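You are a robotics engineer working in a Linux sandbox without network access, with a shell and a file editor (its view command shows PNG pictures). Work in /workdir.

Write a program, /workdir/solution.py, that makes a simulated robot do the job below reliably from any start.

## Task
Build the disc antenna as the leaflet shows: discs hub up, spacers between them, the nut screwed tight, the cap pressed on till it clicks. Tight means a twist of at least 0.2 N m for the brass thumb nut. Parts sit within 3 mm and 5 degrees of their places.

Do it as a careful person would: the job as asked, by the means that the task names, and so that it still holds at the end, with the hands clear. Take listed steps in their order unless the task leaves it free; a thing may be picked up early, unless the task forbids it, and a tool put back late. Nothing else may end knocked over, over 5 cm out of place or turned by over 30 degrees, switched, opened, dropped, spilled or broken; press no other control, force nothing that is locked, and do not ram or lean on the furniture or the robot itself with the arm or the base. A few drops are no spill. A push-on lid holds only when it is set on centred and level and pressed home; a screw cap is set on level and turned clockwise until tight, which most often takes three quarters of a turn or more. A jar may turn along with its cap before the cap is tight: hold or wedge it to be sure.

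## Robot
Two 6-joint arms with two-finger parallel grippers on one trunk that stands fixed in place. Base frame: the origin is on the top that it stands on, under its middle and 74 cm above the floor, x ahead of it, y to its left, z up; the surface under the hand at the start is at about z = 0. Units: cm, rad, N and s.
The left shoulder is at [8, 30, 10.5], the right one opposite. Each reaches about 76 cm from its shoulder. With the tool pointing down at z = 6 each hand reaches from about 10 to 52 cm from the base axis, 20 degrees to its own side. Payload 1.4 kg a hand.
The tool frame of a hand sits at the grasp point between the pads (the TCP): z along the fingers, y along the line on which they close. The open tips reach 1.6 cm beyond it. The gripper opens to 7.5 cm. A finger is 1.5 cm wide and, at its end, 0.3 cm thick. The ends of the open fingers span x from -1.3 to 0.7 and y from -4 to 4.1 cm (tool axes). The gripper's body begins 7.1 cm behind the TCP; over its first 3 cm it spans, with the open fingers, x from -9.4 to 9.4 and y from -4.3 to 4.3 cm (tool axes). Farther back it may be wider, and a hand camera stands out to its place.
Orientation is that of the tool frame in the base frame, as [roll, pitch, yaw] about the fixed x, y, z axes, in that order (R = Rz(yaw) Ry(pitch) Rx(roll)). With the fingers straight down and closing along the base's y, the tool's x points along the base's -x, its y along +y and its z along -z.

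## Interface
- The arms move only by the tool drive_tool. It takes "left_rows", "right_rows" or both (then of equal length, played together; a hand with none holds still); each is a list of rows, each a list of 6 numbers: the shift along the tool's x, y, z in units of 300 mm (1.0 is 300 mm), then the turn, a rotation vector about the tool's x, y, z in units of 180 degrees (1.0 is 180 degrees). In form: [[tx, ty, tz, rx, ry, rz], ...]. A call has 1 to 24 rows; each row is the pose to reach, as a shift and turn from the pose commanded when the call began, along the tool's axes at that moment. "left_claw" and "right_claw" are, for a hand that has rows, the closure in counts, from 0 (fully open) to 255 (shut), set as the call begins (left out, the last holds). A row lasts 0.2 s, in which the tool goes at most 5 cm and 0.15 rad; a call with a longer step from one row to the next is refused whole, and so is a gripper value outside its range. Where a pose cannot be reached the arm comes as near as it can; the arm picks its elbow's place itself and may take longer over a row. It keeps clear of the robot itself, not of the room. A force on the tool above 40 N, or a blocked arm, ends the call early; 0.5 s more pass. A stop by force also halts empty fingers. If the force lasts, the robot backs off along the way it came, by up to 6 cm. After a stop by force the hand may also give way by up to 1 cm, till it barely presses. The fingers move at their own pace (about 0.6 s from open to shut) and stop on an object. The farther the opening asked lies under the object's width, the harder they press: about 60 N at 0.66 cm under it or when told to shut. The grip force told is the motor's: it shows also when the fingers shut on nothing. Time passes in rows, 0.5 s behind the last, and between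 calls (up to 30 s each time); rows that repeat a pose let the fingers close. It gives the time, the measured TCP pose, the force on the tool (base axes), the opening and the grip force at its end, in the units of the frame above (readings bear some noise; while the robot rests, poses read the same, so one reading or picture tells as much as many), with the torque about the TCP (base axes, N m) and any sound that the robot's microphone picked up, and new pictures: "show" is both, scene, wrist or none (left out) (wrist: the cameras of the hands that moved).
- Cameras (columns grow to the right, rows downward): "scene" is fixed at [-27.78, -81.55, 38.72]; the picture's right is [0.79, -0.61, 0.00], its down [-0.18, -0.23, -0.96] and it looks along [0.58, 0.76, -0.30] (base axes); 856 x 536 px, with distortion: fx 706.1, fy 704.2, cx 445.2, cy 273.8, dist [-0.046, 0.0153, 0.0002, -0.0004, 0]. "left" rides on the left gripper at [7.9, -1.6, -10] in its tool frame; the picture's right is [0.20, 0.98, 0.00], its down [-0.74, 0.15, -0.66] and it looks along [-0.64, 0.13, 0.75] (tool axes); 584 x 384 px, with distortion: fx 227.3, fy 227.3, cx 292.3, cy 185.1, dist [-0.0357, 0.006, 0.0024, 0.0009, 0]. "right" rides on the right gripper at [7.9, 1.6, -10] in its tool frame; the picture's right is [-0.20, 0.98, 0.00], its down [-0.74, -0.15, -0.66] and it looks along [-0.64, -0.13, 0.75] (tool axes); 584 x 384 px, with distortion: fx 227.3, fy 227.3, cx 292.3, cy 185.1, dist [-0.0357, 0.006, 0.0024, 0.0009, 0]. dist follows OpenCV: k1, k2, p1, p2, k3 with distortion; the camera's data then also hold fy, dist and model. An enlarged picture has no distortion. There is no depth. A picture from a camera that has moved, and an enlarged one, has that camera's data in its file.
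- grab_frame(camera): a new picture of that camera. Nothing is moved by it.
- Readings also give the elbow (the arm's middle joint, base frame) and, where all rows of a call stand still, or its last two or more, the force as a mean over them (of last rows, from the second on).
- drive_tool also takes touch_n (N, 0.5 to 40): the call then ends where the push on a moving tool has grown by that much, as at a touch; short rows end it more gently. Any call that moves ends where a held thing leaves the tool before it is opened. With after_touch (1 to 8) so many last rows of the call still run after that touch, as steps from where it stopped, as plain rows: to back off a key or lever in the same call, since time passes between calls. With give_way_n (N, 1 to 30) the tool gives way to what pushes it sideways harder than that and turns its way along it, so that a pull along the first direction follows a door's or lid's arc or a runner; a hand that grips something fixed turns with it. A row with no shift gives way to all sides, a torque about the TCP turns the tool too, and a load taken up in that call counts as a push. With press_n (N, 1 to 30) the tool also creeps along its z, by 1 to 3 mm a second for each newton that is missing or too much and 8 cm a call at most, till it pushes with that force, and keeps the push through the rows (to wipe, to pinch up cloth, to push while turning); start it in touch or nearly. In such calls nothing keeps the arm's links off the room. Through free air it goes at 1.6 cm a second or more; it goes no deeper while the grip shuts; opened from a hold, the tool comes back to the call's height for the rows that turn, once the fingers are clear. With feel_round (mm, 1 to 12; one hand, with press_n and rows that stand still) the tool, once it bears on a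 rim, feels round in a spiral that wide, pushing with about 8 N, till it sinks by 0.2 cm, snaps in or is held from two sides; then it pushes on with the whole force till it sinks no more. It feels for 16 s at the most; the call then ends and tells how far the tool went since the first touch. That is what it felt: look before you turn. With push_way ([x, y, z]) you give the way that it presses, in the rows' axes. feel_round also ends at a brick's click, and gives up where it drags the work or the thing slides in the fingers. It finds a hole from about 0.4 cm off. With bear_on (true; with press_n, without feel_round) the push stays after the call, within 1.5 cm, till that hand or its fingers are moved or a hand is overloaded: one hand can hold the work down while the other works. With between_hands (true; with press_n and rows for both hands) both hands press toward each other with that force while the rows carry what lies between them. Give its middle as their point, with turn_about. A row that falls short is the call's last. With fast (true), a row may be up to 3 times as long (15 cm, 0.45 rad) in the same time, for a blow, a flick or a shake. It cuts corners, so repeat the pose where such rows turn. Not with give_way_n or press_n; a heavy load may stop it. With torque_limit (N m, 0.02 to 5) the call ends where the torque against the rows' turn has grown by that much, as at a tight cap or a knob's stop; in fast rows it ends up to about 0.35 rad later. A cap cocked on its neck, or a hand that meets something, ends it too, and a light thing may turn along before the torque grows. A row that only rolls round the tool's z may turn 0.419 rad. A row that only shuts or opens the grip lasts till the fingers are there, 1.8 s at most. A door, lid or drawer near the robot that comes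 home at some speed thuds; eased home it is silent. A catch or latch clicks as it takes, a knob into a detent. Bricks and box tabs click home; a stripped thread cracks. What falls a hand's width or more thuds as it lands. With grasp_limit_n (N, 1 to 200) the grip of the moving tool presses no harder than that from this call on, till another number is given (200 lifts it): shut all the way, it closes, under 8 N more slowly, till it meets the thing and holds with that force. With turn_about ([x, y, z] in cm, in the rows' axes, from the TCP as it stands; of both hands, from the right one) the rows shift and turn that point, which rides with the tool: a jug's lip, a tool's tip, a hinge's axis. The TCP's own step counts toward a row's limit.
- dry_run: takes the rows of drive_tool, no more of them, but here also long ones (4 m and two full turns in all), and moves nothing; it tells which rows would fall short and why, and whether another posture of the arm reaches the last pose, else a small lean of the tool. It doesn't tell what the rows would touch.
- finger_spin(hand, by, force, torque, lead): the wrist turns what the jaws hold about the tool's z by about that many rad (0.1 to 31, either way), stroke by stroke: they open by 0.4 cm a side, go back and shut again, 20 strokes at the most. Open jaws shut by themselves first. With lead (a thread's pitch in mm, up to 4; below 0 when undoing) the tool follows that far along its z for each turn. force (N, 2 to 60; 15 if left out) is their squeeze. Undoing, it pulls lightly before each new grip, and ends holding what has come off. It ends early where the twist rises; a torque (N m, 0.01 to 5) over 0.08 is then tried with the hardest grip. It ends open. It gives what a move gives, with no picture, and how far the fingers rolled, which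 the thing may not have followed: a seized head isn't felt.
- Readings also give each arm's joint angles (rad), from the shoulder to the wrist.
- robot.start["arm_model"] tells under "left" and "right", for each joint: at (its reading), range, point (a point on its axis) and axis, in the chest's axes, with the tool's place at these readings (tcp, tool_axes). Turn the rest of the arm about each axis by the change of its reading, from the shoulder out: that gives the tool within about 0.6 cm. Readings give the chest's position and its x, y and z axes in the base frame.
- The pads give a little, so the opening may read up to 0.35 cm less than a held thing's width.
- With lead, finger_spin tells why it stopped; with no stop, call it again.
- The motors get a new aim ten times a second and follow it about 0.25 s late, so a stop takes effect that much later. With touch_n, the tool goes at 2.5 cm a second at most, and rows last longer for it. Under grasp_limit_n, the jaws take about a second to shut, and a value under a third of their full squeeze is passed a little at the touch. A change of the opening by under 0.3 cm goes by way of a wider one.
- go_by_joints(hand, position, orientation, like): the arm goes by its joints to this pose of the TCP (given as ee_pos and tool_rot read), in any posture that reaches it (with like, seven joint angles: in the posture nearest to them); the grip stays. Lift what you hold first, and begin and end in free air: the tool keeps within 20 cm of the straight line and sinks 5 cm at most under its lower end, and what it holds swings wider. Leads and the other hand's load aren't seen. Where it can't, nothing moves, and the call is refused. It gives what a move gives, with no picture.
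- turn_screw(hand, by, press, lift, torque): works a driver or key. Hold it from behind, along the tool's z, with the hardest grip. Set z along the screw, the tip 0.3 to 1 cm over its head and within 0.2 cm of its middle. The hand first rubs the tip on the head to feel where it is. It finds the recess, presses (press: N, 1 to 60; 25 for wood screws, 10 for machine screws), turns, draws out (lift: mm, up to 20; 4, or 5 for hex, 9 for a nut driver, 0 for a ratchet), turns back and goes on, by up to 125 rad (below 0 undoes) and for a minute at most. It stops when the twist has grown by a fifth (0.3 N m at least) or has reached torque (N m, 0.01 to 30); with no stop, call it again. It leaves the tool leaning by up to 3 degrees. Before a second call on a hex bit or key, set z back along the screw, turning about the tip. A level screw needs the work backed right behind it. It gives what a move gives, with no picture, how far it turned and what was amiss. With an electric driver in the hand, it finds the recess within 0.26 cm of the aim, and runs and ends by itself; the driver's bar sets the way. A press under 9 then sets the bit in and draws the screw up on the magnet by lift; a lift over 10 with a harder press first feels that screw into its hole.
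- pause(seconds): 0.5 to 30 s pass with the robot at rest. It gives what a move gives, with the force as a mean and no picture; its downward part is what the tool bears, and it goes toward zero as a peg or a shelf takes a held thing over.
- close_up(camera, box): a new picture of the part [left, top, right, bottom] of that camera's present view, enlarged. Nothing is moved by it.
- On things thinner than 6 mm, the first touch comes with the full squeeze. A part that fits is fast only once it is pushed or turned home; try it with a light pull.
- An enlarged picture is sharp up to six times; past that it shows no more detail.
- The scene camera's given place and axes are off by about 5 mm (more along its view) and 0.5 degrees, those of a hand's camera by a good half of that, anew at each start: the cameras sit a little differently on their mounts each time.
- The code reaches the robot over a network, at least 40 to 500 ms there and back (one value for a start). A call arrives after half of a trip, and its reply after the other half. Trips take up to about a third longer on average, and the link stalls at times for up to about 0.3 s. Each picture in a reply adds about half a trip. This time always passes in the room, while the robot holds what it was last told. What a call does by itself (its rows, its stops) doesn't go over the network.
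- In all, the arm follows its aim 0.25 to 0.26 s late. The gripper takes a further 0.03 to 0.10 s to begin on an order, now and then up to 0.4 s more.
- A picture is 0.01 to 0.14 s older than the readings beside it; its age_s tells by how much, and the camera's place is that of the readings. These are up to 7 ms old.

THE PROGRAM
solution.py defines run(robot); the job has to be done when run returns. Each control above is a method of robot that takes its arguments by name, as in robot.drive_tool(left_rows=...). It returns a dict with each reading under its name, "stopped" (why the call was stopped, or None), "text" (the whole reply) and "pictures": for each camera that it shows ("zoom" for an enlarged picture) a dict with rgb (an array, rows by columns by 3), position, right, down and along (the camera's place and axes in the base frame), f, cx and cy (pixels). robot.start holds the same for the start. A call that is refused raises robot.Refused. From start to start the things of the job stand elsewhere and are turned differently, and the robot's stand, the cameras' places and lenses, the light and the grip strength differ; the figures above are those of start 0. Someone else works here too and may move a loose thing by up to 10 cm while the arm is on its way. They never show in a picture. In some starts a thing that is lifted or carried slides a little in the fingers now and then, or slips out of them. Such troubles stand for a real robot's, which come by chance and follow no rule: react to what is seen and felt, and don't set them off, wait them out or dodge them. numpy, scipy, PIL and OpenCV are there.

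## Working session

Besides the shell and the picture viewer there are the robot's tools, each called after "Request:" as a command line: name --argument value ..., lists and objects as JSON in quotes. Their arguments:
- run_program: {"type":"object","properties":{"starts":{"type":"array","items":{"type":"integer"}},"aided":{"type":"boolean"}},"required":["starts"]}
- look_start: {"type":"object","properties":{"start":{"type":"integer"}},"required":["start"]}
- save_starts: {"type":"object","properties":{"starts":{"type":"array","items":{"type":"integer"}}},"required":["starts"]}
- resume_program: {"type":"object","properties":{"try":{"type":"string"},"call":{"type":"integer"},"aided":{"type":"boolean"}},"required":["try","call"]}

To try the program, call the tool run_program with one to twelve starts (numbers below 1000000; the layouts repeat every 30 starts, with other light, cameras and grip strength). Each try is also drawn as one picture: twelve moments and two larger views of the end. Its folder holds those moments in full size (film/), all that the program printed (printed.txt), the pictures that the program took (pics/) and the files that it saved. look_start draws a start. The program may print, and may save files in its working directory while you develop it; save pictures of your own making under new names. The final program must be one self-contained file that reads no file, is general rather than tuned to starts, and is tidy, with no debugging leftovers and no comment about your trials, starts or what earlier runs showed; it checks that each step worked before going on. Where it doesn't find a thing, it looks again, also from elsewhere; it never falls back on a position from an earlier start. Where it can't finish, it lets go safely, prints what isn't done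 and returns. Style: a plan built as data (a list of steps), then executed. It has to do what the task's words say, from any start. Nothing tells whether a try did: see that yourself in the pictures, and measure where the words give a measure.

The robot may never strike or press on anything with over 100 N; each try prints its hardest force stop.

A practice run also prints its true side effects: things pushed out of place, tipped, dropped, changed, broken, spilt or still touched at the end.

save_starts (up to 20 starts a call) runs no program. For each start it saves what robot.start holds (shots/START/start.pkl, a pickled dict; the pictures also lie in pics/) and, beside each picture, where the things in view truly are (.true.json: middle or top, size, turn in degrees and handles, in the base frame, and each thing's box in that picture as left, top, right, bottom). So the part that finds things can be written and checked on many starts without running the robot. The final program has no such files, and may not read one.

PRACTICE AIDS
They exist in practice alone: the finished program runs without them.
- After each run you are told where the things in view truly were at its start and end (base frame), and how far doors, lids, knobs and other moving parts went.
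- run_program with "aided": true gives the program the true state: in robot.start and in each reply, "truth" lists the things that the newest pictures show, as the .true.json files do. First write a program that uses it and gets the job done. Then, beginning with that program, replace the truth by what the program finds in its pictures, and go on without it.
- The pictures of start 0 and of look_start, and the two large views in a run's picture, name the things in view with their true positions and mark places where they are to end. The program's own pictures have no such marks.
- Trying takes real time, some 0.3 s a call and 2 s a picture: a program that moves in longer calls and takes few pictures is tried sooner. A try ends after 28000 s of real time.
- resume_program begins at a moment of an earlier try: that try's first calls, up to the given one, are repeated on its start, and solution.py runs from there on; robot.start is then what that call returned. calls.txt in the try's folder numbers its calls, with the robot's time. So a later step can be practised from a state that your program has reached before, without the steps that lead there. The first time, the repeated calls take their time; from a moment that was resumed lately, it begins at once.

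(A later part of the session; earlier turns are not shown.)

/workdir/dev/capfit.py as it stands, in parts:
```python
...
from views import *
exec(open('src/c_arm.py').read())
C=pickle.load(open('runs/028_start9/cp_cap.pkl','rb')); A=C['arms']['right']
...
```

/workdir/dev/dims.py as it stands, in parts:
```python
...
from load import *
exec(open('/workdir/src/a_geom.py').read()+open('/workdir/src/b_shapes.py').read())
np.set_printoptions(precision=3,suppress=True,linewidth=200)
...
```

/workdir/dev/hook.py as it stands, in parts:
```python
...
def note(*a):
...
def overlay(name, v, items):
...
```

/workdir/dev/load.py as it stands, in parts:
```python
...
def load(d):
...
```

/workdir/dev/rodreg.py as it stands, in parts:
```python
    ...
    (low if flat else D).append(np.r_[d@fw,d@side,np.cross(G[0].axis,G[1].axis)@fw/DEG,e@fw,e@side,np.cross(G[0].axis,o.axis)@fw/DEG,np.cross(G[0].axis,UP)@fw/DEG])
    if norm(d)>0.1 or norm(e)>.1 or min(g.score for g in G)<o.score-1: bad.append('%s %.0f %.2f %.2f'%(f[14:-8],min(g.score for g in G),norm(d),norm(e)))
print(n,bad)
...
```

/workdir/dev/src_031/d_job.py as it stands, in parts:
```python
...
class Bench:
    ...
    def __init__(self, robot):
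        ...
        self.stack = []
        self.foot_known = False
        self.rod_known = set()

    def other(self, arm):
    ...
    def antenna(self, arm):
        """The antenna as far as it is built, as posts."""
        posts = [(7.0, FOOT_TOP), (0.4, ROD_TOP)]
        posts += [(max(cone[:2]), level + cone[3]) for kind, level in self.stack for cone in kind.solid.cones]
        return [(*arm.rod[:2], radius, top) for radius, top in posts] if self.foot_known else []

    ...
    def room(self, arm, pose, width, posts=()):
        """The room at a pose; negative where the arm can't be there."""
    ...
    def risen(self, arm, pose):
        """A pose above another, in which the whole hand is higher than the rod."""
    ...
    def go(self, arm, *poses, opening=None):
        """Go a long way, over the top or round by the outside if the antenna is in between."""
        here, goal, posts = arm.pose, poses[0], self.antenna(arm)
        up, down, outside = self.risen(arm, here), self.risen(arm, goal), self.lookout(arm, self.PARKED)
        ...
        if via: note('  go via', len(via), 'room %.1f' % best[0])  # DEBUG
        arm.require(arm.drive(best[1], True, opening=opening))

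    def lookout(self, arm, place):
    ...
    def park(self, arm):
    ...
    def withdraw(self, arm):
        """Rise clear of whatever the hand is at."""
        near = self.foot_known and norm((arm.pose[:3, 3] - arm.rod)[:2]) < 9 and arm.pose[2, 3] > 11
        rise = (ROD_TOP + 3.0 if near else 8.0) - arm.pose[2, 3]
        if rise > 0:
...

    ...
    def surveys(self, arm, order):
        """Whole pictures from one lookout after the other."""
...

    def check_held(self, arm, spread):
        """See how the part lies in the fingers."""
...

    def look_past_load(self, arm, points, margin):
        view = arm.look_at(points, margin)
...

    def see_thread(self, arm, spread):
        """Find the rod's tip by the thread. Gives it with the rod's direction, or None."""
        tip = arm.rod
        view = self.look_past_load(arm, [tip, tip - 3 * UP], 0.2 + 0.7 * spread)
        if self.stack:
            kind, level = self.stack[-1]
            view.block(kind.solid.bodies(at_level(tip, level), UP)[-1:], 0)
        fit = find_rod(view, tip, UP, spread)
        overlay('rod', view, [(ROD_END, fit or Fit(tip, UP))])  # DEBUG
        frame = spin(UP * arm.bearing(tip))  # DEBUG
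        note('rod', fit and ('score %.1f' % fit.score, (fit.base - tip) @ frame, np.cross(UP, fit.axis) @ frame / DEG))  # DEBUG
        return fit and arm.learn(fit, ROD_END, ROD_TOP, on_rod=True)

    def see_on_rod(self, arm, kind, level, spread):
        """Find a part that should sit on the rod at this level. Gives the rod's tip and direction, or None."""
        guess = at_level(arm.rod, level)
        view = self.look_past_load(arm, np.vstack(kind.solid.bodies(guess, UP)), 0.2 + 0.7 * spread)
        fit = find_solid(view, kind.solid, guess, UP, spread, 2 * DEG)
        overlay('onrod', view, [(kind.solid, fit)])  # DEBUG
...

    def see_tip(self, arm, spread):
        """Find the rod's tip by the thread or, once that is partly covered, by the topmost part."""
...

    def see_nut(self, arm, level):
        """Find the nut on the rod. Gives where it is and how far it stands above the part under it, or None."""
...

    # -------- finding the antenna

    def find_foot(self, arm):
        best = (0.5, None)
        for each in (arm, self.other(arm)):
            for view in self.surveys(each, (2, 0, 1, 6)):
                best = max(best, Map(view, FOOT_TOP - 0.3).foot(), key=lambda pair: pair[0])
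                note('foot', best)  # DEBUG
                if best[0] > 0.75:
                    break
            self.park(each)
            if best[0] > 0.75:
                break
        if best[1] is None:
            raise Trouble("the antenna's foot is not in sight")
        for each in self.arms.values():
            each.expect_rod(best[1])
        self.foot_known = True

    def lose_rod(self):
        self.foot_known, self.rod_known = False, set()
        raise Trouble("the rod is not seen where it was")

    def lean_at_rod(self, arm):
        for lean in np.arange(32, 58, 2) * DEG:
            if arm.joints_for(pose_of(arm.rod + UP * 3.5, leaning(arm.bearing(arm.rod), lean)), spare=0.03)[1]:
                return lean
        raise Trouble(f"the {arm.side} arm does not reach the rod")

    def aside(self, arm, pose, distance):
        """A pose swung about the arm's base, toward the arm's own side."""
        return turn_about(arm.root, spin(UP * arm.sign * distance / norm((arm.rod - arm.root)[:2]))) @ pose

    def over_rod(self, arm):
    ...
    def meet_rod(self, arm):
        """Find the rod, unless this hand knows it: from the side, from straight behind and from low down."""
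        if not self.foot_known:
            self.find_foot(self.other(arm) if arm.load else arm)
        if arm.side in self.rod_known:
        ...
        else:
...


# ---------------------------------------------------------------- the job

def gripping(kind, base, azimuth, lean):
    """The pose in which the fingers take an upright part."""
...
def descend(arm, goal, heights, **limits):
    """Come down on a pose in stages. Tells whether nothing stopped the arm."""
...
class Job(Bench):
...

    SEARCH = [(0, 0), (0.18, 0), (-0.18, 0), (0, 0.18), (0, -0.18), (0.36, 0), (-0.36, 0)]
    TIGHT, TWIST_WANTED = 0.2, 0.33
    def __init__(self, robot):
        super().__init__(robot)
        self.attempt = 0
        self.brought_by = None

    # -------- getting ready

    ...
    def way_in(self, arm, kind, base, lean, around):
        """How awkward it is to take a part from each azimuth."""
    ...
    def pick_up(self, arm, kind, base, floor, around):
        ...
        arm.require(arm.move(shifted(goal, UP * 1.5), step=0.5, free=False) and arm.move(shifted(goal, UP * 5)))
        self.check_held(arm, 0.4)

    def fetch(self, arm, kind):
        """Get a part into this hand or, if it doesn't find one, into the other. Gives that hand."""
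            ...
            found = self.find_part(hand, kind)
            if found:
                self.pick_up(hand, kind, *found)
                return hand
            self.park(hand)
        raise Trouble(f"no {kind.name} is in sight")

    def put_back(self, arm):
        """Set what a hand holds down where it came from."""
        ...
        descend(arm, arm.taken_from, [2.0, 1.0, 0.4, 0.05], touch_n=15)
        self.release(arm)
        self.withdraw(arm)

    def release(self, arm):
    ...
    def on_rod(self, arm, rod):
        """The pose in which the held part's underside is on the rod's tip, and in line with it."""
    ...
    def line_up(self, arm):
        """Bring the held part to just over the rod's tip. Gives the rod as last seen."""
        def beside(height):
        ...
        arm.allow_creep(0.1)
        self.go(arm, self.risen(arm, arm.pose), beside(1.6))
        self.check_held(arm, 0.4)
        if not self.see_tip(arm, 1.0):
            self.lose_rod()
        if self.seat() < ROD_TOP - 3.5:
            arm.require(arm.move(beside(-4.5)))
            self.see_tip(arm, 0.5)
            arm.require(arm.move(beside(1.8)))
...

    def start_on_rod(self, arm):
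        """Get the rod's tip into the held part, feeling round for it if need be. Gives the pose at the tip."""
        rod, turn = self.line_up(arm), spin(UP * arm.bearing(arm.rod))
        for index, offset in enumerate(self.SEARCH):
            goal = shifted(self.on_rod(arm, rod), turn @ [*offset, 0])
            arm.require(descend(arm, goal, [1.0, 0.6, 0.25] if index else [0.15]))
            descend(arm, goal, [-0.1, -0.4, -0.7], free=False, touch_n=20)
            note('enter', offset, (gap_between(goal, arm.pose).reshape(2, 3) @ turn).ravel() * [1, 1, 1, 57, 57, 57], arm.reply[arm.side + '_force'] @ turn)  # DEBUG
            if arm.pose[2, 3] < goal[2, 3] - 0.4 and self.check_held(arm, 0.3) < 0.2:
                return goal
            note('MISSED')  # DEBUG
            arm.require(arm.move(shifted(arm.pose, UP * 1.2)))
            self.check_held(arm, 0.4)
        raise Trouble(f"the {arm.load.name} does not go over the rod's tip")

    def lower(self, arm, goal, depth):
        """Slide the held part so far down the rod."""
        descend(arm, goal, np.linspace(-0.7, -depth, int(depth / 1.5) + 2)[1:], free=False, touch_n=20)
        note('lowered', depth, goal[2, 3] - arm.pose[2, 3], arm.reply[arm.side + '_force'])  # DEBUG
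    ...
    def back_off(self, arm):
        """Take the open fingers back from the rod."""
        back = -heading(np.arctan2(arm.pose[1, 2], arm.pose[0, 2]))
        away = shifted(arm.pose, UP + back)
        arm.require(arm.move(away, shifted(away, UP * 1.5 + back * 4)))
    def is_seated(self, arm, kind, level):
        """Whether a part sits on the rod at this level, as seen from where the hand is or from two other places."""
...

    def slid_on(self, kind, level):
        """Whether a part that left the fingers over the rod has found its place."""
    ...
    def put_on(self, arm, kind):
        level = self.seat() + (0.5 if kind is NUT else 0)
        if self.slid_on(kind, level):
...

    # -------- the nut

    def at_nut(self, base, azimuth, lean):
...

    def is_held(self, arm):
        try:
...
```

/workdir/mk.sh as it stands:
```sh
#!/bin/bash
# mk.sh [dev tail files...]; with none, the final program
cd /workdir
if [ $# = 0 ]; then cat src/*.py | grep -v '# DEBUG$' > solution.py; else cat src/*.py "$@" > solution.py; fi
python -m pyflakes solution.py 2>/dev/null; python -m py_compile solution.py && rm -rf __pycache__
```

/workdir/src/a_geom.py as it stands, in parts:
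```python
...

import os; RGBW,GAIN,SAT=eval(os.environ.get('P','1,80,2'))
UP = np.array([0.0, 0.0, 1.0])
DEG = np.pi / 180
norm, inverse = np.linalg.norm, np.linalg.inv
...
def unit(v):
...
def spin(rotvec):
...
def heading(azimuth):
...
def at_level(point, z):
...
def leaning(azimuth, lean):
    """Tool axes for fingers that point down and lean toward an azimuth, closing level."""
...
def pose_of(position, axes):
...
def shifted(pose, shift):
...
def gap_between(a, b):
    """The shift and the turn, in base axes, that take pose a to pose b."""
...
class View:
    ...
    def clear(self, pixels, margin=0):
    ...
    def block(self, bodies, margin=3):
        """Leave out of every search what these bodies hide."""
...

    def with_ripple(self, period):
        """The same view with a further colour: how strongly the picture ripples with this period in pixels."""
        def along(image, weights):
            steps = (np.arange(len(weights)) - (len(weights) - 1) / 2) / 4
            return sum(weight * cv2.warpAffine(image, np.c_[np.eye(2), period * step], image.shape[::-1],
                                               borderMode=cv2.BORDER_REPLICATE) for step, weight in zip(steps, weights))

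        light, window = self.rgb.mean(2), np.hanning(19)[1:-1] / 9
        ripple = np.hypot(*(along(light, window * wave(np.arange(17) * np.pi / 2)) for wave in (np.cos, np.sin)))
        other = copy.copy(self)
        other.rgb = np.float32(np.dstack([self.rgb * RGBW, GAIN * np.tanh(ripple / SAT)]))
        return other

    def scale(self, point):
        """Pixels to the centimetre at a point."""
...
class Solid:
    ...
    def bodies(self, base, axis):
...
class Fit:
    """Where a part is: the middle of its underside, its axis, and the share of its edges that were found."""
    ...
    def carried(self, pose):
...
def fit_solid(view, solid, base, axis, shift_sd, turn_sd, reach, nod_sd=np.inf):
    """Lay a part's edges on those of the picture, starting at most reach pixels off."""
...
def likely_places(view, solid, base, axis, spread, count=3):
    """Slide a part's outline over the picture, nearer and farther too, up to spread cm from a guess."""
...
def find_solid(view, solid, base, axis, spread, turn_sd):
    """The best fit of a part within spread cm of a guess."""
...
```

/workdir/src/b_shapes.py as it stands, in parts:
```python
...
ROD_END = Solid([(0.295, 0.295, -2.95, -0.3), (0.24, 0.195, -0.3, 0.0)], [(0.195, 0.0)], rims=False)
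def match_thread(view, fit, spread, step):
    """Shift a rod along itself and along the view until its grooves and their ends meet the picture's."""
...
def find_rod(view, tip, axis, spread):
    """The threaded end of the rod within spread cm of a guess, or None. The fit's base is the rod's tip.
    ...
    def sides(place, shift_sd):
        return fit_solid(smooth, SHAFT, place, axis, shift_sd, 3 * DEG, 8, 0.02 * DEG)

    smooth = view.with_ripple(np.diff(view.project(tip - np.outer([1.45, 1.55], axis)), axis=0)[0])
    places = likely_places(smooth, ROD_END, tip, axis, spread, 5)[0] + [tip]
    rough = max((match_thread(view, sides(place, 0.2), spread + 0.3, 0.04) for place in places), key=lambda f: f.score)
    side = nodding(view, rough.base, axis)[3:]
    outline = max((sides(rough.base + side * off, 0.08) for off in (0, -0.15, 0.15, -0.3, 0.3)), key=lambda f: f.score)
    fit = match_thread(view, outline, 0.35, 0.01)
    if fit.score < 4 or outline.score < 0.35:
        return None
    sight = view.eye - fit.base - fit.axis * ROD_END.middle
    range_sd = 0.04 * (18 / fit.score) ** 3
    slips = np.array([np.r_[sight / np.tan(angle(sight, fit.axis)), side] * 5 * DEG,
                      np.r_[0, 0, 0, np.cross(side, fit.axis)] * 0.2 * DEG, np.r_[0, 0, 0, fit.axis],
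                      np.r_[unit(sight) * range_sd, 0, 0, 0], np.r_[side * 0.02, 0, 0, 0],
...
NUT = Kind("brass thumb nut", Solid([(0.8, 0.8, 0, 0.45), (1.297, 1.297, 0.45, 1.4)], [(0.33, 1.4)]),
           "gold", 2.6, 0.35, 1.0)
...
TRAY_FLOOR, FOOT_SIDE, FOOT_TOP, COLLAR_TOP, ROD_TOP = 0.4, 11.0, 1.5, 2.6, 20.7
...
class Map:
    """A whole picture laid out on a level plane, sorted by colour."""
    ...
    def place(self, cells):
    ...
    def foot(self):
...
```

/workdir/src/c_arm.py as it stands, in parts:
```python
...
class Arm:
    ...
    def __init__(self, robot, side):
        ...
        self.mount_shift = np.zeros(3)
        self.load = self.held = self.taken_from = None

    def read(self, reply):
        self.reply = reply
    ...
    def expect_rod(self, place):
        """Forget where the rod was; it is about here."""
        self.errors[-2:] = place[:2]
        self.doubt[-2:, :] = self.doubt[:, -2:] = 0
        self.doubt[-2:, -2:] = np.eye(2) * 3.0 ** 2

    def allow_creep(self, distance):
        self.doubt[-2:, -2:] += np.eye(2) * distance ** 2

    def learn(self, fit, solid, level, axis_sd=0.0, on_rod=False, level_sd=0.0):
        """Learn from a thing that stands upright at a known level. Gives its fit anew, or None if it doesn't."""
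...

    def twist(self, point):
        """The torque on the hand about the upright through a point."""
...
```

View /tmp/a.png

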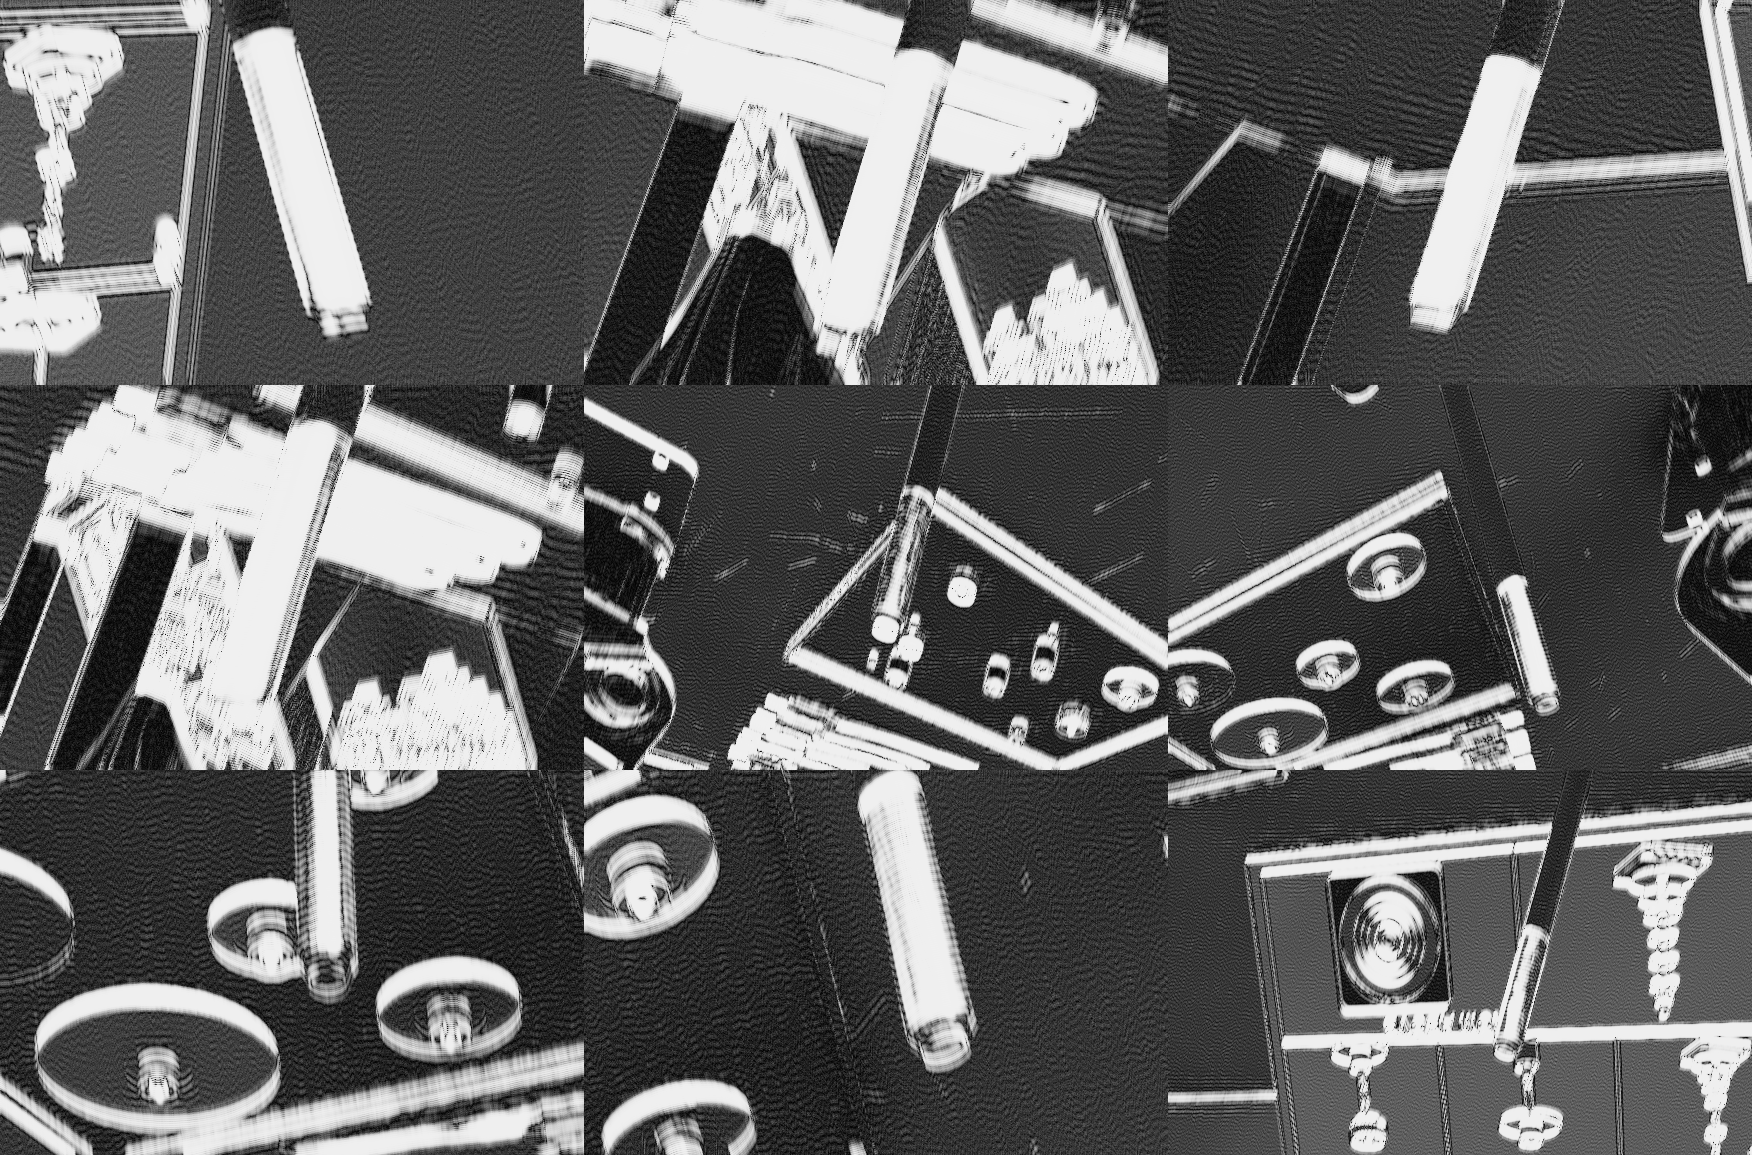

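```bash
cd /workdir && python - <<'E'
p='src/a_geom.py'; s=open(p).read()
old=s[s.index("    def with_ripple(self, period):"):s.index("    def scale(self, point):")]
new='''    def with_ripple(self, period):
        """The same view with a further colour: how strongly the picture ripples with this period in pixels."""
        light, phases = self.rgb.mean(2), np.arange(-7, 8) / 4
        shifts = [cv2.warpAffine(light, np.c_[np.eye(2), period * phase], light.shape[::-1],
                                 borderMode=cv2.BORDER_REPLICATE) for phase in phases]
        wave = np.hanning(17)[1:-1] / 8 * np.exp(2j * np.pi * phases)
        other = copy.copy(self)
        other.rgb = np.float32(np.dstack([self.rgb * RGBW, GAIN * np.tanh(np.abs(np.tensordot(wave, shifts, 1)) / SAT)]))
        return other

'''
s=s.replace(old,new); open(p,'w').write(s)
p='src/b_shapes.py'; s=open(p).read()
old=s[s.index("    outline = max((sides(rough"):s.index("    if fit.score < 4 or")]
new='''    outlines = [sides(rough.base + side * off, 0.08) for off in (0, -0.15, 0.15, -0.3, 0.3)]
    fit, outline = max(((match_thread(view, each, 0.5, 0.01), each) for each in outlines),
                       key=lambda pair: pair[0].score / 12 + pair[1].score)
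'''
s=s.replace(old,new); open(p,'w').write(s)
E
sed -i 's/if norm(d)>0.1 or norm(e)>.1 /if norm(d)>0.08 or norm(e)>.2 /' dev/rodreg.py
time (P=1,80,3 python dev/rodreg.py runs/031_start{32,33,39,46,48} > /tmp/r1 &  P=0.5,100,4 python dev/rodreg.py runs/031_start{32,33,39,46,48} > /tmp/r2; wait); cat /tmp/r1 /tmp/r2
```

```text
114 ['48/o0238 18 0.11 0.10', '48/o0446 18 0.09 0.16', '48/o0549 18 0.12 0.12']
49 mean [ 0.    -0.    -0.002  0.038 -0.    -0.015 -0.005] sd [0.001 0.001 0.015 0.036 0.003 0.099 0.356]
65 mean [-0.002 -0.001 -0.029  0.067 -0.001  0.018 -0.025] sd [0.01  0.016 0.341 0.063 0.026 0.456 0.218]
114 ['46/o0297 18 0.10 0.13', '48/o0063 18 0.12 0.10', '48/o0152 18 0.12 0.08', '48/o0311 18 0.13 0.20', '48/o0549 18 0.11 0.06']
49 mean [-0.    -0.    -0.008  0.038 -0.002 -0.03  -0.02 ] sd [0.001 0.003 0.07  0.036 0.011 0.24  0.353]
65 mean [ 0.003 -0.     0.004  0.067  0.001  0.069  0.025] sd [0.019 0.014 0.32  0.062 0.027 0.502 0.307]
real	1m29.495s
user	2m54.408s
sys	0m2.293s
```

```bash
cd /workdir && python - <<'E'
def sub(p, pairs):
    s=open(p).read()
    for a,b in pairs:
        if isinstance(a,tuple): i=s.index(a[0]); a=s[i:s.index(a[1],i)]
        assert s.count(a)==1,(s.count(a),a)
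        s=s.replace(a,b)
    open(p,'w').write(s)
open('dev/sub.py','w').write('''def sub(p, pairs):
    s=open(p).read()
    for a,b in pairs:
        if isinstance(a,tuple): i=s.index(a[0]); a=s[i:s.index(a[1],i)]
        assert s.count(a)==1,(s.count(a),a)
        s=s.replace(a,b)
    open(p,'w').write(s)
''')
sub('src/a_geom.py',[("import os; RGBW,GAIN,SAT=eval(os.environ.get('P','1,80,2'))\n",""),
("self.rgb * RGBW, GAIN * np.tanh(np.abs(np.tensordot(wave, shifts, 1)) / SAT)","self.rgb, 80 * np.tanh(np.abs(np.tensordot(wave, shifts, 1)) / 3)")])
sub('src/b_shapes.py',[("fit_solid(smooth,","fit_solid(rippled,"),("    smooth = view.with_ripple","    rippled = view.with_ripple"),("likely_places(smooth,","likely_places(rippled,"),
("    range_sd = 0.04 * (18 / fit.score) ** 3\n","    range_sd, roll_sd = 0.04 * (18 / fit.score) ** 3, 0.2 * DEG / outline.score ** 2\n"),
("np.cross(side, fit.axis)] * 0.2 * DEG","np.cross(side, fit.axis)] * roll_sd")])
sub('src/c_arm.py',[
("        self.load = self.held = self.taken_from = None\n","        self.load = self.held = self.taken_from = None\n        self.overreach = 0.03\n"),
('''        """Forget where the rod was; it is about here."""
        self.errors[-2:] = place[:2]
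        self.doubt[-2:, :] = self.doubt[:, -2:] = 0
        self.doubt[-2:, -2:] = np.eye(2) * 3.0 ** 2
''','''        """Forget where the rod was; it is about here."""
        self.errors[-2:] = place[:2]
        self.doubt[-2:, :] = self.doubt[:, -2:] = 0
        self.doubt[-2:, -2:] = np.eye(2) * 3.0 ** 2

    def distrust(self):
        """Be ready to learn the errors anew."""
        self.doubt = (self.doubt + np.eye(len(self.errors))) / 2
'''),
])
sub('src/d_job.py',[
("        self.foot_known = False\n        self.rod_known = set()\n","        self.attempt = 0\n        self.foot_seen = self.foot_known = False\n        self.rod_known = set()\n"),
('"""The antenna as far as it is built, as posts."""','"""The antenna as far as it is built and where it was last seen, as posts."""'),
("for radius, top in posts] if self.foot_known else []","for radius, top in posts] if self.foot_seen else []"),
("here, goal, posts = arm.pose, poses[0], self.antenna(arm)","here, goal, posts = arm.pose, poses[0], self.antenna(arm) + [(0, 0, 200, FOOT_TOP)]"),
("        arm.require(arm.drive(best[1], True, opening=opening))\n","""        if best[0] < -3.5:
            raise Trouble(f"the {arm.side} arm finds no free way")
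        arm.require(arm.drive(best[1], True, opening=opening))
"""),
("near = self.foot_known and norm((arm.pose[:3, 3] - arm.rod)[:2]) < 9 and arm.pose[2, 3] > 11\n        rise = (ROD_TOP + 3.0 if","near = self.foot_seen and norm((arm.pose[:3, 3] - arm.rod)[:2]) < 10 and arm.pose[2, 3] > 11\n        rise = (ROD_TOP + 3.5 if"),
(("    def check_held(self, arm, spread):","    def look_past_load"),'''    def check_held(self, arm, spread, trust=0.0):
        """See how the part lies in the fingers. Gives how far it has slid.

        Its range shows poorly, so unless it has slid, that is changed only as far as it is trusted.
        """
        kind, guess = arm.load, arm.held.carried(arm.pose)
        if arm.width < kind.width - 0.6:
            raise Trouble(f"the fingers are shut to {arm.width} cm: the {kind.name} is not between them")
        for spread, turn_sd in ((spread, min(5, 3 * DEG / kind.axis_sd) * DEG), (1.2, 15 * DEG)):
            view = arm.look_at(np.vstack(kind.solid.bodies(guess.base, guess.axis)), spread)
            fit = find_solid(view, kind.solid, guess.base, guess.axis, spread, turn_sd)
            overlay('held', view, [(kind.solid, fit)])  # DEBUG
            new = fit.carried(inverse(view.tool))  # DEBUG
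            note('held score %.2f' % fit.score, new.base, new.base - arm.held.base, np.cross(arm.held.axis, new.axis) / DEG, arm.width)  # DEBUG
            if fit.score > 0.55:
                sight, moved = unit(guess.base - view.eye), fit.base - guess.base
                slid = norm(np.cross(sight, moved))
                if slid < (0.25 if trust else 0.1):
                    fit.base = fit.base - sight * (moved @ sight) * (1 - trust)
                arm.held = fit.carried(inverse(view.tool))
                return slid
        raise Trouble(f"the {kind.name} is not seen upright in the fingers")

'''),
(("    def see_thread(self, arm, spread):","    def see_on_rod"),'''    def see_thread(self, arm, spread):
        """Find the rod's tip by the thread, after a wide look closely too. Gives it with its direction, or None."""
        fit = Fit(arm.rod, UP)
        for spread in [spread] + [0.8] * (spread > 2):
            tip = fit.base
            view = self.look_past_load(arm, [tip, tip - 3 * UP], 0.2 + 0.7 * spread)
            if self.stack:
                kind, level = self.stack[-1]
                view.block(kind.solid.bodies(tip - UP * (ROD_TOP - level), UP)[-1:], 0)
            fit = find_rod(view, tip, UP, spread)
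            overlay('rod', view, [(ROD_END, fit or Fit(tip, UP))])  # DEBUG
            frame = spin(UP * arm.bearing(tip))  # DEBUG
            note('rod', fit and ('score %.1f' % fit.score, (fit.base - tip) @ frame, np.cross(UP, fit.axis) @ frame / DEG))  # DEBUG
            if not fit:
                return None
        return arm.learn(fit, ROD_END, ROD_TOP, on_rod=True)

'''),
(("    def see_nut(self, arm, level):","    # -------- finding the antenna"),'''    def see_nut(self, arm, spread):
        """Find the nut on the rod, and note its height over the disc under it. Gives where it is, or None."""
        (kind, under), (_, level) = self.stack[-2:]
        guess = at_level(arm.rod, level)
        view = arm.look_at(np.vstack(NUT.solid.bodies(guess, UP) + kind.solid.bodies(at_level(guess, under), UP)), 0.5)
        nut = find_solid(view, NUT.solid, guess, UP, spread, 2 * DEG)
        view.block(NUT.solid.bodies(nut.base, nut.axis), 4)
        below = max((fit_solid(view, kind.solid, nut.base - nut.axis * (kind.solid.height + gap), nut.axis,
                               0.15, 0.5 * DEG, 8) for gap in np.arange(0, 0.9, 0.2)), key=lambda f: f.score)
        overlay('nut', view, [(NUT.solid, nut), (kind.solid, below)])  # DEBUG
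        note('nut %.2f disc %.2f gap %.2f (%.2f)' % (nut.score, below.score, (nut.base - below.base) @ nut.axis - kind.solid.height, self.nut_gap()), nut.base - guess)  # DEBUG
        if min(nut.score, below.score) > 0.55:
            self.note_nut(np.clip(under + (nut.base - below.base) @ nut.axis - level, -0.12, 0.12) * 0.4)
        fit = nut.score > 0.55 and arm.learn(nut, NUT.solid, self.stack[-1][1], NUT.axis_sd, on_rod=True, level_sd=0.05)
        return fit.base if fit else None

    def nut_gap(self):
        (kind, under), (_, level) = self.stack[-2:]
        return level - under - kind.solid.height

    def note_nut(self, rise):
        self.stack[-1] = (NUT, self.stack[-1][1] + max(rise, -self.nut_gap()))

'''),
(("    def find_foot(self, arm):","    def aside(self"),'''    def find_foot(self, arm):
        best = (0.5, None)
        for each in (arm, self.other(arm)):
            for view in self.surveys(each, (2, 0, 1, 6)):
                best = max(best, Map(view, FOOT_TOP - 0.3).foot(), key=lambda pair: pair[0])
                note('foot', best)  # DEBUG
                if best[0] > 0.75:
                    break
            self.park(each)
            if best[0] > 0.75:
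                break
        if best[1] is None:
            raise Trouble("the antenna's foot is not in sight")
        for each in self.arms.values():
            each.expect_rod(best[1])
        self.foot_seen = self.foot_known = True

    def lose_rod(self, arm):
        arm.distrust()
        self.foot_known, self.rod_known = False, set()
        raise Trouble(f"the {arm.side} camera does not see the rod where it was")

    def lean_at_rod(self, arm):
        for lean in np.arange(32, 52, 2) * DEG:
            if arm.joints_for(pose_of(arm.rod + UP * 3.5, leaning(arm.bearing(arm.rod), lean)), spare=0.1)[1]:
                return lean
        raise Trouble(f"the {arm.side} arm does not reach the rod")

'''),
(("            self.find_foot(self.other(arm) if arm.load else arm)","# ---------------------------------------------------------------- the job"),'''            self.find_foot(self.other(arm) if arm.load or self.attempt % 2 else arm)
        if arm.side in self.rod_known:
            return
        wide = 7 + (arm.load.solid.radius if arm.load else 0)
        self.go(arm, self.risen(arm, arm.pose))
        for side, spread in ((wide, 3.5), (wide + 4, 3.5), (wide + 2, 6.0)):
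            self.go(arm, self.aside(arm, self.over_rod(arm), side))
            if self.see_tip(arm, spread):
                break
        else:
            self.lose_rod(arm)
        seen = 0
        for side, height in ((0, 0), (wide, 0), (wide, -6)):
            if (side or not arm.load) and (seen or not height):
                arm.require(arm.move(self.aside(arm, shifted(self.over_rod(arm), UP * height), side)))
                seen += self.see_tip(arm, 1.2) is not None
        arm.require(arm.move(self.aside(arm, self.over_rod(arm), wide + 1)))
        if not seen:
            self.lose_rod(arm)
        self.rod_known.add(arm.side)


'''),
(("    SEARCH = [(0, 0)","    # -------- getting ready"),'''    SEARCH = [(0, 0), (-0.24, 0), (-0.05, 0.19), (-0.05, -0.19), (0.24, 0), (-0.48, 0), (-0.3, 0.19), (-0.3, -0.19),
              (0.2, 0.19), (0.2, -0.19), (0.48, 0)]
    TIGHT, TWIST_WANTED, TWIST_LIMIT, IDLE_TWIST, PITCH = 0.2, 0.28, 0.45, 0.15, 0.1
    NUT_START, CAP_DEPTH = 0.55, 1.0

    def __init__(self, robot):
        super().__init__(robot)
        self.brought_by = None
        self.clicked = False

'''),
("        self.check_held(arm, 0.4)\n\n    def fetch","        self.check_held(arm, 0.4, trust=0.7 if kind.solid.radius > 2 else 0.3)\n\n    def fetch"),
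("""            if found:
                self.pick_up(hand""","""            if found and min(self.way_in(hand, kind, found[0], self.lean_at_rod(hand), []).values()) < 20:
                self.pick_up(hand"""),
('raise Trouble(f"no {kind.name} is in sight")','raise Trouble(f"no {kind.name} is in sight and in reach")'),
("""        self.go(arm, self.risen(arm, arm.pose), beside(1.6))
        self.check_held(arm, 0.4)
        if not self.see_tip(arm, 1.0):
            self.lose_rod()
""","""        self.go(arm, self.risen(arm, arm.pose), beside(1.6))
        self.check_held(arm, 0.4)
        if not self.see_tip(arm, 1.0) and not self.see_tip(arm, 2.5):
            self.lose_rod(arm)
        if self.room(arm, shifted(self.on_rod(arm, Fit(arm.rod, UP)), UP * 0.6), arm.width) < 0:
            raise Trouble(f"the {arm.load.name} lies so in the fingers that the arm can't hold it level over the rod")
"""),
(("    def start_on_rod(self, arm):","    def lower(self"),'''    def start_on_rod(self, arm):
        """Get the rod's tip into the held part, feeling round for it if need be. Gives the pose at the tip."""
        rod, turn = self.line_up(arm), spin(UP * arm.bearing(arm.rod))
        for index, (ahead, left) in enumerate(self.SEARCH):
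            goal = shifted(self.on_rod(arm, rod), turn @ [ahead - arm.overreach, left, 0])
            arm.require(descend(arm, goal, [1.0, 0.6, 0.25] if index else [0.15]))
            descend(arm, goal, [-0.1, -0.4, -0.7], free=False, touch_n=20)
            off = gap_between(goal, arm.pose)[:3] @ turn
            note('enter', (ahead, left), (gap_between(goal, arm.pose).reshape(2, 3) @ turn).ravel() * [1, 1, 1, 57, 57, 57], arm.reply[arm.side + '_force'] @ turn, arm.overreach)  # DEBUG
            if off[2] < -0.4 and self.check_held(arm, 0.3) < 0.2:
                arm.overreach = np.clip(arm.overreach - 0.5 * (ahead + off[0]), -0.2, 0.3)
                return goal
            note('MISSED')  # DEBUG
            arm.require(arm.move(shifted(arm.pose, UP * 1.2)))
            self.check_held(arm, 0.4)
        raise Trouble(f"the {arm.load.name} does not go over the rod's tip")

'''),
("(0.5 if kind is NUT else 0)","(self.NUT_START if kind is NUT else 0)"),
(("    # -------- the nut\n","    def is_held"),'''    # -------- the nut and the cap

    @staticmethod
    def at_top(kind, base, azimuth, lean):
        """The pose in which the fingers take the topmost part on the rod."""
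        return shifted(gripping(kind, base, azimuth, lean), -0.15 * UP - 0.2 * heading(azimuth))

    def reach_for_top(self, arm, azimuth, lean):
        """Put the open fingers round the topmost part on the rod."""
        kind, level = self.stack[-1]
        above = shifted(self.at_top(kind, at_level(arm.rod, level), azimuth, lean), UP * 3.0)
        self.go(arm, self.risen(arm, arm.pose), self.aside(arm, above, 5), above, opening=kind.width + 1.2)
        arm.allow_creep(0.2)
        if not self.see_tip(arm, 0.9):
            self.lose_rod(arm)
        arm.require(descend(arm, self.at_top(kind, at_level(arm.rod, level), azimuth, lean), [1.5, 0]))

    def best_stroke(self, arm):
        """How good it is, the azimuths through which a hand can turn the nut clockwise, and the lean for that."""
        def easy(pose):
            return arm.joints_for(pose)[0][2] > 0.72 and self.room(arm, pose, NUT.width + 1.2) > 1.5

        base, strokes = at_level(arm.rod, self.stack[-1][1]), [(-99, [], 0.0)]
        azimuths = arm.bearing(base) + np.arange(9, -10, -1) * 5 * DEG
        for lean in np.array([34, 38, 42, 46]) * DEG:
            runs, count = ndimage.label([easy(self.at_top(NUT, base, azimuth, lean)) for azimuth in azimuths])
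            strokes += [((runs == run).sum() - lean / DEG / 2, azimuths[runs == run], lean)
                        for run in range(1, count + 1) if (runs == run).sum() >= 5]
        return max(strokes, key=lambda stroke: stroke[0])

    def stroke(self, arm, azimuths, lean):
        """Turn back with open fingers, take the nut and turn it. Yields the twist after each quarter of the way."""
        def poses(base, azimuths):
            return [self.at_top(NUT, base, azimuth, lean) for azimuth in azimuths]

        arm.require(arm.move(*poses(at_level(arm.rod, self.stack[-1][1]),
                                    np.linspace(arm.azimuth(azimuths[0]), azimuths[0], len(azimuths))[1:])))
        arm.allow_creep(0.15)
        base = self.see_nut(arm, 0.5)
        base = self.see_nut(arm, 1.0) if base is None else base
        if base is None:
            raise Trouble("the nut is not seen between the fingers")
        arm.require(arm.move(*poses(base, azimuths[:1])))
        if not arm.grip(0) or arm.width < NUT.width - 0.5:
            raise Trouble(f"the fingers do not shut on the nut: they stand {arm.width} cm apart")
        for piece in np.array_split(azimuths[1:], 4):
            free = arm.move(*poses(base - UP * 0.03, piece), free=False, torque_limit=self.TWIST_LIMIT)
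            if not free and "torque" in str(arm.reply["stopped"]):
                yield None
                return
            arm.require(free)
            self.note_nut(-self.PITCH * len(piece) * 5 / 360)
            yield arm.twist(base)

    def tighten(self, arm, kind):
        arm = max((arm, self.other(arm)), key=lambda each: self.best_stroke(each)[0] + 2 * (each is arm))
        self.meet_rod(arm)
        _, azimuths, lean = self.best_stroke(arm)
        note('stroke', arm.side, len(azimuths), lean / DEG)  # DEBUG
        if not len(azimuths):
            raise Trouble("neither hand has room to turn the nut")
        self.reach_for_top(arm, azimuths.mean(), lean)
        idle, felt, most = [[] for _ in range(4)], 0.0, 0.0
        for _ in range(int(3600 * DEG / np.ptp(azimuths))):
            for readings, twist in zip(idle, self.stroke(arm, azimuths, lean)):
                before = felt
                felt = self.TWIST_LIMIT if twist is None else twist - np.median(readings or [self.IDLE_TWIST])
                note('twist', twist, felt, 'gap', self.nut_gap(), arm.width)  # DEBUG
                if self.nut_gap() < 0.1:
                    most = max(most, min(before, felt))
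                elif twist is not None:
                    readings.append(twist)
                if most >= self.TWIST_WANTED:
                    break
            arm.grip(NUT.width + 1.2)
            if most >= self.TWIST_WANTED:
                break
        arm.require(arm.move(*[self.at_top(NUT, at_level(arm.rod, self.stack[-1][1]), azimuth, lean)
                               for azimuth in np.linspace(arm.azimuth(azimuths[0]), azimuths.mean(), 10)]))
        self.back_off(arm)
        self.park(arm)
        if most < self.TIGHT + 0.05:
            raise Trouble(f"the nut stands {self.nut_gap():.2f} cm over the disc and took {most:.2f} N m at most")

    def press_home(self, arm, start):
        """Push down from a pose bit by bit till it clicks, and ease off again."""
        for depth in np.arange(0, 2.0, 0.3):
            free = arm.move(shifted(start, -UP * depth), free=False)
            note('press', depth, start[2, 3] - arm.pose[2, 3], arm.reply[arm.side + '_force'], arm.width)  # DEBUG
            self.clicked = any(sound in str(arm.reply.get("heard")) for sound in ("snap", "click"))
            if self.clicked or not free:
                break
        arm.move(shifted(arm.pose, UP * 0.05), free=False)

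    def press_on(self, arm, kind):
        level = ROD_TOP - self.CAP_DEPTH
        if self.stack[-1][0] is not kind and not self.slid_on(kind, level):
            arm = self.fetch(arm, kind)
            self.press_home(arm, shifted(self.start_on_rod(arm), -UP * self.CAP_DEPTH))
            self.leave_on_rod(arm, level)
        if not self.clicked:
            arm = min(self.arms.values(), key=lambda each: norm(each.rod - each.root))
            self.meet_rod(arm)
            self.reach_for_top(arm, arm.bearing(arm.rod), self.lean_at_rod(arm))
            arm.require(arm.grip(0))
            self.press_home(arm, arm.pose)
            arm.grip(kind.width + 1.2)
            self.back_off(arm)
            self.park(arm)
        if not self.clicked:
            raise Trouble(f"the {kind.name} has not clicked")

    # -------- after a trouble

    def regroup(self):
        """Get both hands clear. What they hold askew, or have failed with twice, is put back."""
        for arm in self.arms.values():
            if arm.load and arm.width < arm.load.width - 0.6:
                arm.load = arm.held = None
            if not arm.load and arm.width > 0.6:
                arm.grip(min(arm.width + 1.0, 7.5))
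            self.withdraw(arm)
        for arm in self.arms.values():
            self.park(arm)
        for arm in self.arms.values():
            if arm.load and (self.attempt % 2 == 0 or not self.is_held(arm)):
                self.put_back(arm)
                self.park(arm)

'''),
(("        self.release(arm)\n        self.back_off(arm)\n        if not self.is_seated","    # -------- the nut and the cap"),"        self.leave_on_rod(arm, level)\n\n"),
("    def slid_on(self, kind, level):",'''    def leave_on_rod(self, arm, level):
        """Let go of the held part, and see that it comes to its place."""
        kind = arm.load
        self.release(arm)
        self.back_off(arm)
        if not self.is_seated(arm, kind, level):
            raise Trouble(f"the {kind.name} is not seen in its place on the rod")
        self.park(arm)

    def slid_on(self, kind, level):'''),
("        back = -heading(np.arctan2(arm.pose[1, 2], arm.pose[0, 2]))\n","        back = -heading(arm.azimuth())\n"),
])
sub('src/c_arm.py',[("    def twist(self, point):",'''    def azimuth(self, near=0.0):
        """The azimuth toward which the fingers lean, within half a turn of a given one."""
        return near + np.arctan2(*(self.pose[:3, 2] @ spin(UP * near))[1::-1])

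    def twist(self, point):''')])
E
./mk.sh dev/hook.py
```

```text
(no output)
```

```bash
cd /workdir && cat > dev/tail.py <<'E'
RESUME='/workdir/runs/031_start46/cp0649.gz'
_restore=restore
def restore(robot,path):
    J,i=_restore(robot,path); J.foot_seen=True; return J,i
E
./mk.sh dev/hook.py dev/tail.py
```

```text
(no output)
```

Request:
resume_program --try "031_start46" --call 649 --aided true

```text
start 46: the program ran to its end; ended at 1184 s after 285 calls; force stops 0; side effects: none; picture: runs/032_start46/film.png
truly, at the start (base frame, cm): antenna foot middle [42.0, 7.1, 10.4], turned 92.0 degrees; large silver disc middle [39.5, 35.3, 1.0], turned -84.0 degrees; short white spacer middle [27.5, -18.0, 1.0], turned -88.0 degrees; copper disc middle [41.7, 24.9, 1.0], turned -84.0 degrees; short white spacer middle [27.8, -24.9, 1.0], turned -88.0 degrees; gold disc middle [27.7, 35.2, 1.0], turned -84.0 degrees; long black spacer middle [28.0, -31.9, 1.4], turned -88.0 degrees; small silver disc middle [27.5, 21.1, 1.0], turned 37.0 degrees; long black spacer middle [32.5, -19.4, 1.4], turned 26.0 degrees; small silver disc middle [32.5, 28.5, 1.0], turned -84.0 degrees; long black spacer middle [34.4, -24.7, 1.4], turned -88.0 degrees; small silver disc middle [40.1, -17.6, 1.0], turned 161.0 degrees; brass thumb nut middle [42.4, -25.6, 1.1], turned -88.0 degrees; red tip cap middle [42.6, -31.8, 1.2], turned -88.0 degrees; disc tray middle [34.5, 29.9, 0.6], turned -84.0 degrees; spacer tray middle [35.6, -24.7, 0.6], turned -88.0 degrees
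truly, at the end (base frame, cm): antenna foot middle [41.9, 7.3, 10.4], turned 90.0 degrees; large silver disc middle [41.8, 7.3, 3.2], turned -129.0 degrees; copper disc middle [41.9, 7.3, 5.5], turned -113.0 degrees; gold disc middle [41.9, 7.3, 7.7], turned -153.0 degrees; small silver disc middle [41.9, 7.3, 10.9], turned -42.0 degrees; small silver disc middle [41.9, 7.4, 14.1], turned -125.0 degrees; small silver disc middle [41.9, 7.3, 17.3], turned 172.0 degrees; brass thumb nut middle [41.9, 7.3, 18.6], turned 150.0 degrees; red tip cap middle [41.9, 7.3, 20.5], turned -34.0 degrees; blue test plug middle [25.9, 45.5, 0.6], turned 90.0 degrees; red test plug middle [25.9, -50.0, 0.6], turned 90.0 degrees; blue test plug middle [25.9, 49.5, 0.6], turned 90.0 degrees; grey test plug middle [25.9, 51.5, 0.6], turned 90.0 degrees; disc tray middle [34.6, 29.9, 0.6], turned -84.0 degrees; red test plug middle [25.9, -54.0, 0.6], turned 90.0 degrees; yellow test plug middle [25.9, -56.0, 0.6], turned 90.0 degrees
#934 built
```

```bash
cd /workdir; cat > dev/twists.sh <<'E'
awk '/screw the nut/,/press on/' $1/notes.txt | grep -v learn | awk '/ nut 0/{printf "\n%s %s/%s gap %s %s | ", $1,$3,$5,$7,$8} /twist/{printf "%s(%s) ", $3,$4} /!!|stroke|tight|on rod/{printf "\n%s\n", substr($0,1,130)}' | grep -v '^$'
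E
sh dev/twists.sh runs/032_start46; awk '/press on/,0' runs/032_start46/notes.txt | grep -v learn | cut -c1-150 | tail -14; ./mk.sh dev/hook.py
```

```text
#649 ===== screw the nut tight real 0 cpu 1
#649 stroke left 19 34.00
#651 on rod brass thumb nut score 0.83 [ 0.05 -0.07  0.06] [0.13 0.05 0.  ]
#655 0.81/0.85 gap 0.57 (0.50) | 0.17(0.02) 0.10(-0.05) 0.18(0.03) 0.14(-0.01) 
#664 0.77/0.85 gap 0.55 (0.50) | 0.17(0.00) 0.15(0.04) 0.17(-0.01) 0.08(-0.05) 
#673 0.80/0.83 gap 0.54 (0.50) | 0.16(-0.01) 0.14(0.01) 0.19(0.02) 0.16(0.05) 
#682 0.75/0.82 gap 0.50 (0.49) | 0.16(-0.00) 0.13(-0.01) 0.17(-0.01) 0.19(0.05) 
#691 0.77/0.85 gap 0.50 (0.47) | 0.15(-0.01) 0.16(0.03) 0.16(-0.02) 0.20(0.06) 
#700 0.72/0.82 gap 0.46 (0.46) | 0.16(-0.01) 0.12(-0.02) 0.16(-0.01) 0.16(0.00) 
#709 0.74/0.84 gap 0.47 (0.43) | 0.16(-0.01) 0.11(-0.02) 0.18(0.01) 0.16(0.01) 
#718 0.75/0.84 gap 0.42 (0.42) | 0.12(-0.04) 0.17(0.04) 0.15(-0.02) 0.20(0.04) 
#727 0.76/0.84 gap 0.39 (0.40) | 0.16(-0.00) 0.14(0.01) 0.15(-0.02) 0.16(0.00) 
#736 0.78/0.86 gap 0.35 (0.37) | 0.13(-0.03) 0.08(-0.06) 0.12(-0.05) 0.19(0.03) 
#745 0.76/0.86 gap 0.34 (0.33) | 0.13(-0.03) 0.11(-0.02) 0.16(-0.00) 0.14(-0.02) 
#754 0.78/0.85 gap 0.29 (0.31) | 0.13(-0.03) 0.11(-0.02) 0.22(0.06) 0.07(-0.10) 
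#763 0.78/0.85 gap 0.24 (0.28) | 0.14(-0.01) 0.07(-0.05) 0.19(0.03) 0.16(-0.00) 
#772 0.74/0.85 gap 0.20 (0.24) | 0.13(-0.03) 0.06(-0.05) 0.16(-0.01) 0.21(0.05) 
#781 0.77/0.87 gap 0.17 (0.20) | 0.17(0.02) 0.13(0.02) 0.17(0.01) 0.16(0.00) 
#790 0.76/0.86 gap 0.15 (0.16) | 0.14(-0.02) 0.15(0.04) 0.18(0.01) 0.13(-0.03) 
#799 0.80/0.86 gap 0.15 (0.13) | 0.14(-0.01) 0.11(-0.02) 0.16(-0.01) 0.17(0.01) 
#808 0.81/0.86 gap 0.11 (0.11) | 0.17(0.02) 0.10(-0.02) 0.14(-0.03) 0.17(0.00) 
#817 0.75/0.86 gap 0.10 (0.09) | 0.15(-0.00) 0.09(-0.02) 0.13(-0.03) 0.23(0.06) 
#826 0.78/0.85 gap 0.06 (0.07) | 0.14(-0.01) 0.10(-0.01) 0.16(-0.00) 0.21(0.04) 
#835 0.77/0.85 gap 0.05 (0.04) | 0.12(-0.04) 0.15(0.03) 0.18(0.02) 0.12(-0.04) 
#844 0.75/0.87 gap 0.01 (0.02) | 0.17(0.02) 0.16(0.05) 0.21(0.04) 0.17(0.01) 
#853 0.76/0.84 gap -0.00 (0.00) | 0.15(-0.00) 0.13(0.01) 0.20(0.03) 0.21(0.04) 
#862 0.81/0.85 gap -0.02 (0.00) | 0.17(0.02) 0.19(0.08) 0.25(0.08) 0.29(0.12) 
#871 0.80/0.87 gap -0.01 (0.00) | 0.25(0.10) 0.33(0.21) 0.36(0.19) 0.42(0.26) 
#880 0.79/0.86 gap -0.02 (0.00) | 0.43(0.28) 0.50(0.39) 0.48(0.31) 
#911 on rod brass thumb nut score 0.85 [ 0.04  0.24 -0.07] [0.22 0.15 0.  ]
#914 on rod brass thumb nut score 0.80 [-0.02  0.21  0.05] [0.16 0.03 0.  ]
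#918 held score 0.84 [ 0.85 -0.02  2.03] [-0.03 -0.01  0.06] [ 0.01 -0.01 -0.01] 1.28
#919 on rod brass thumb nut score 0.84 [-0.04  0.14  0.03] [ 0.07 -0.04  0.  ]
#923 enter (0, 0) [-0.04 -0.   -0.83  0.01 -0.    0.03] [10.74 -0.51  5.6 ] 0.03
#924 held score 0.81 [ 0.84 -0.02  2.03] [-0.08 -0.02  0.14] [-0.01  0.01  0.01] 1.28
#925 press 0.00 -0.10 [6.8, 6.0, 7.5] 1.28
#926 press 0.30 -0.01 [4.6, 3.7, 9.3] 1.28
#927 press 0.60 0.04 [2.0, 1.6, 7.8] 1.28
#928 press 0.90 0.13 [1.7, 1.7, 12.1] 1.28
#929 !! ['heard: snap']
#929 press 1.20 0.20 [-0.9, 0.0, 12.2] 1.28
#933 on rod red cap score 0.86 [ 0.15 -0.12 -0.02] [-0.06 -1.18  0.  ]
#934 built
```

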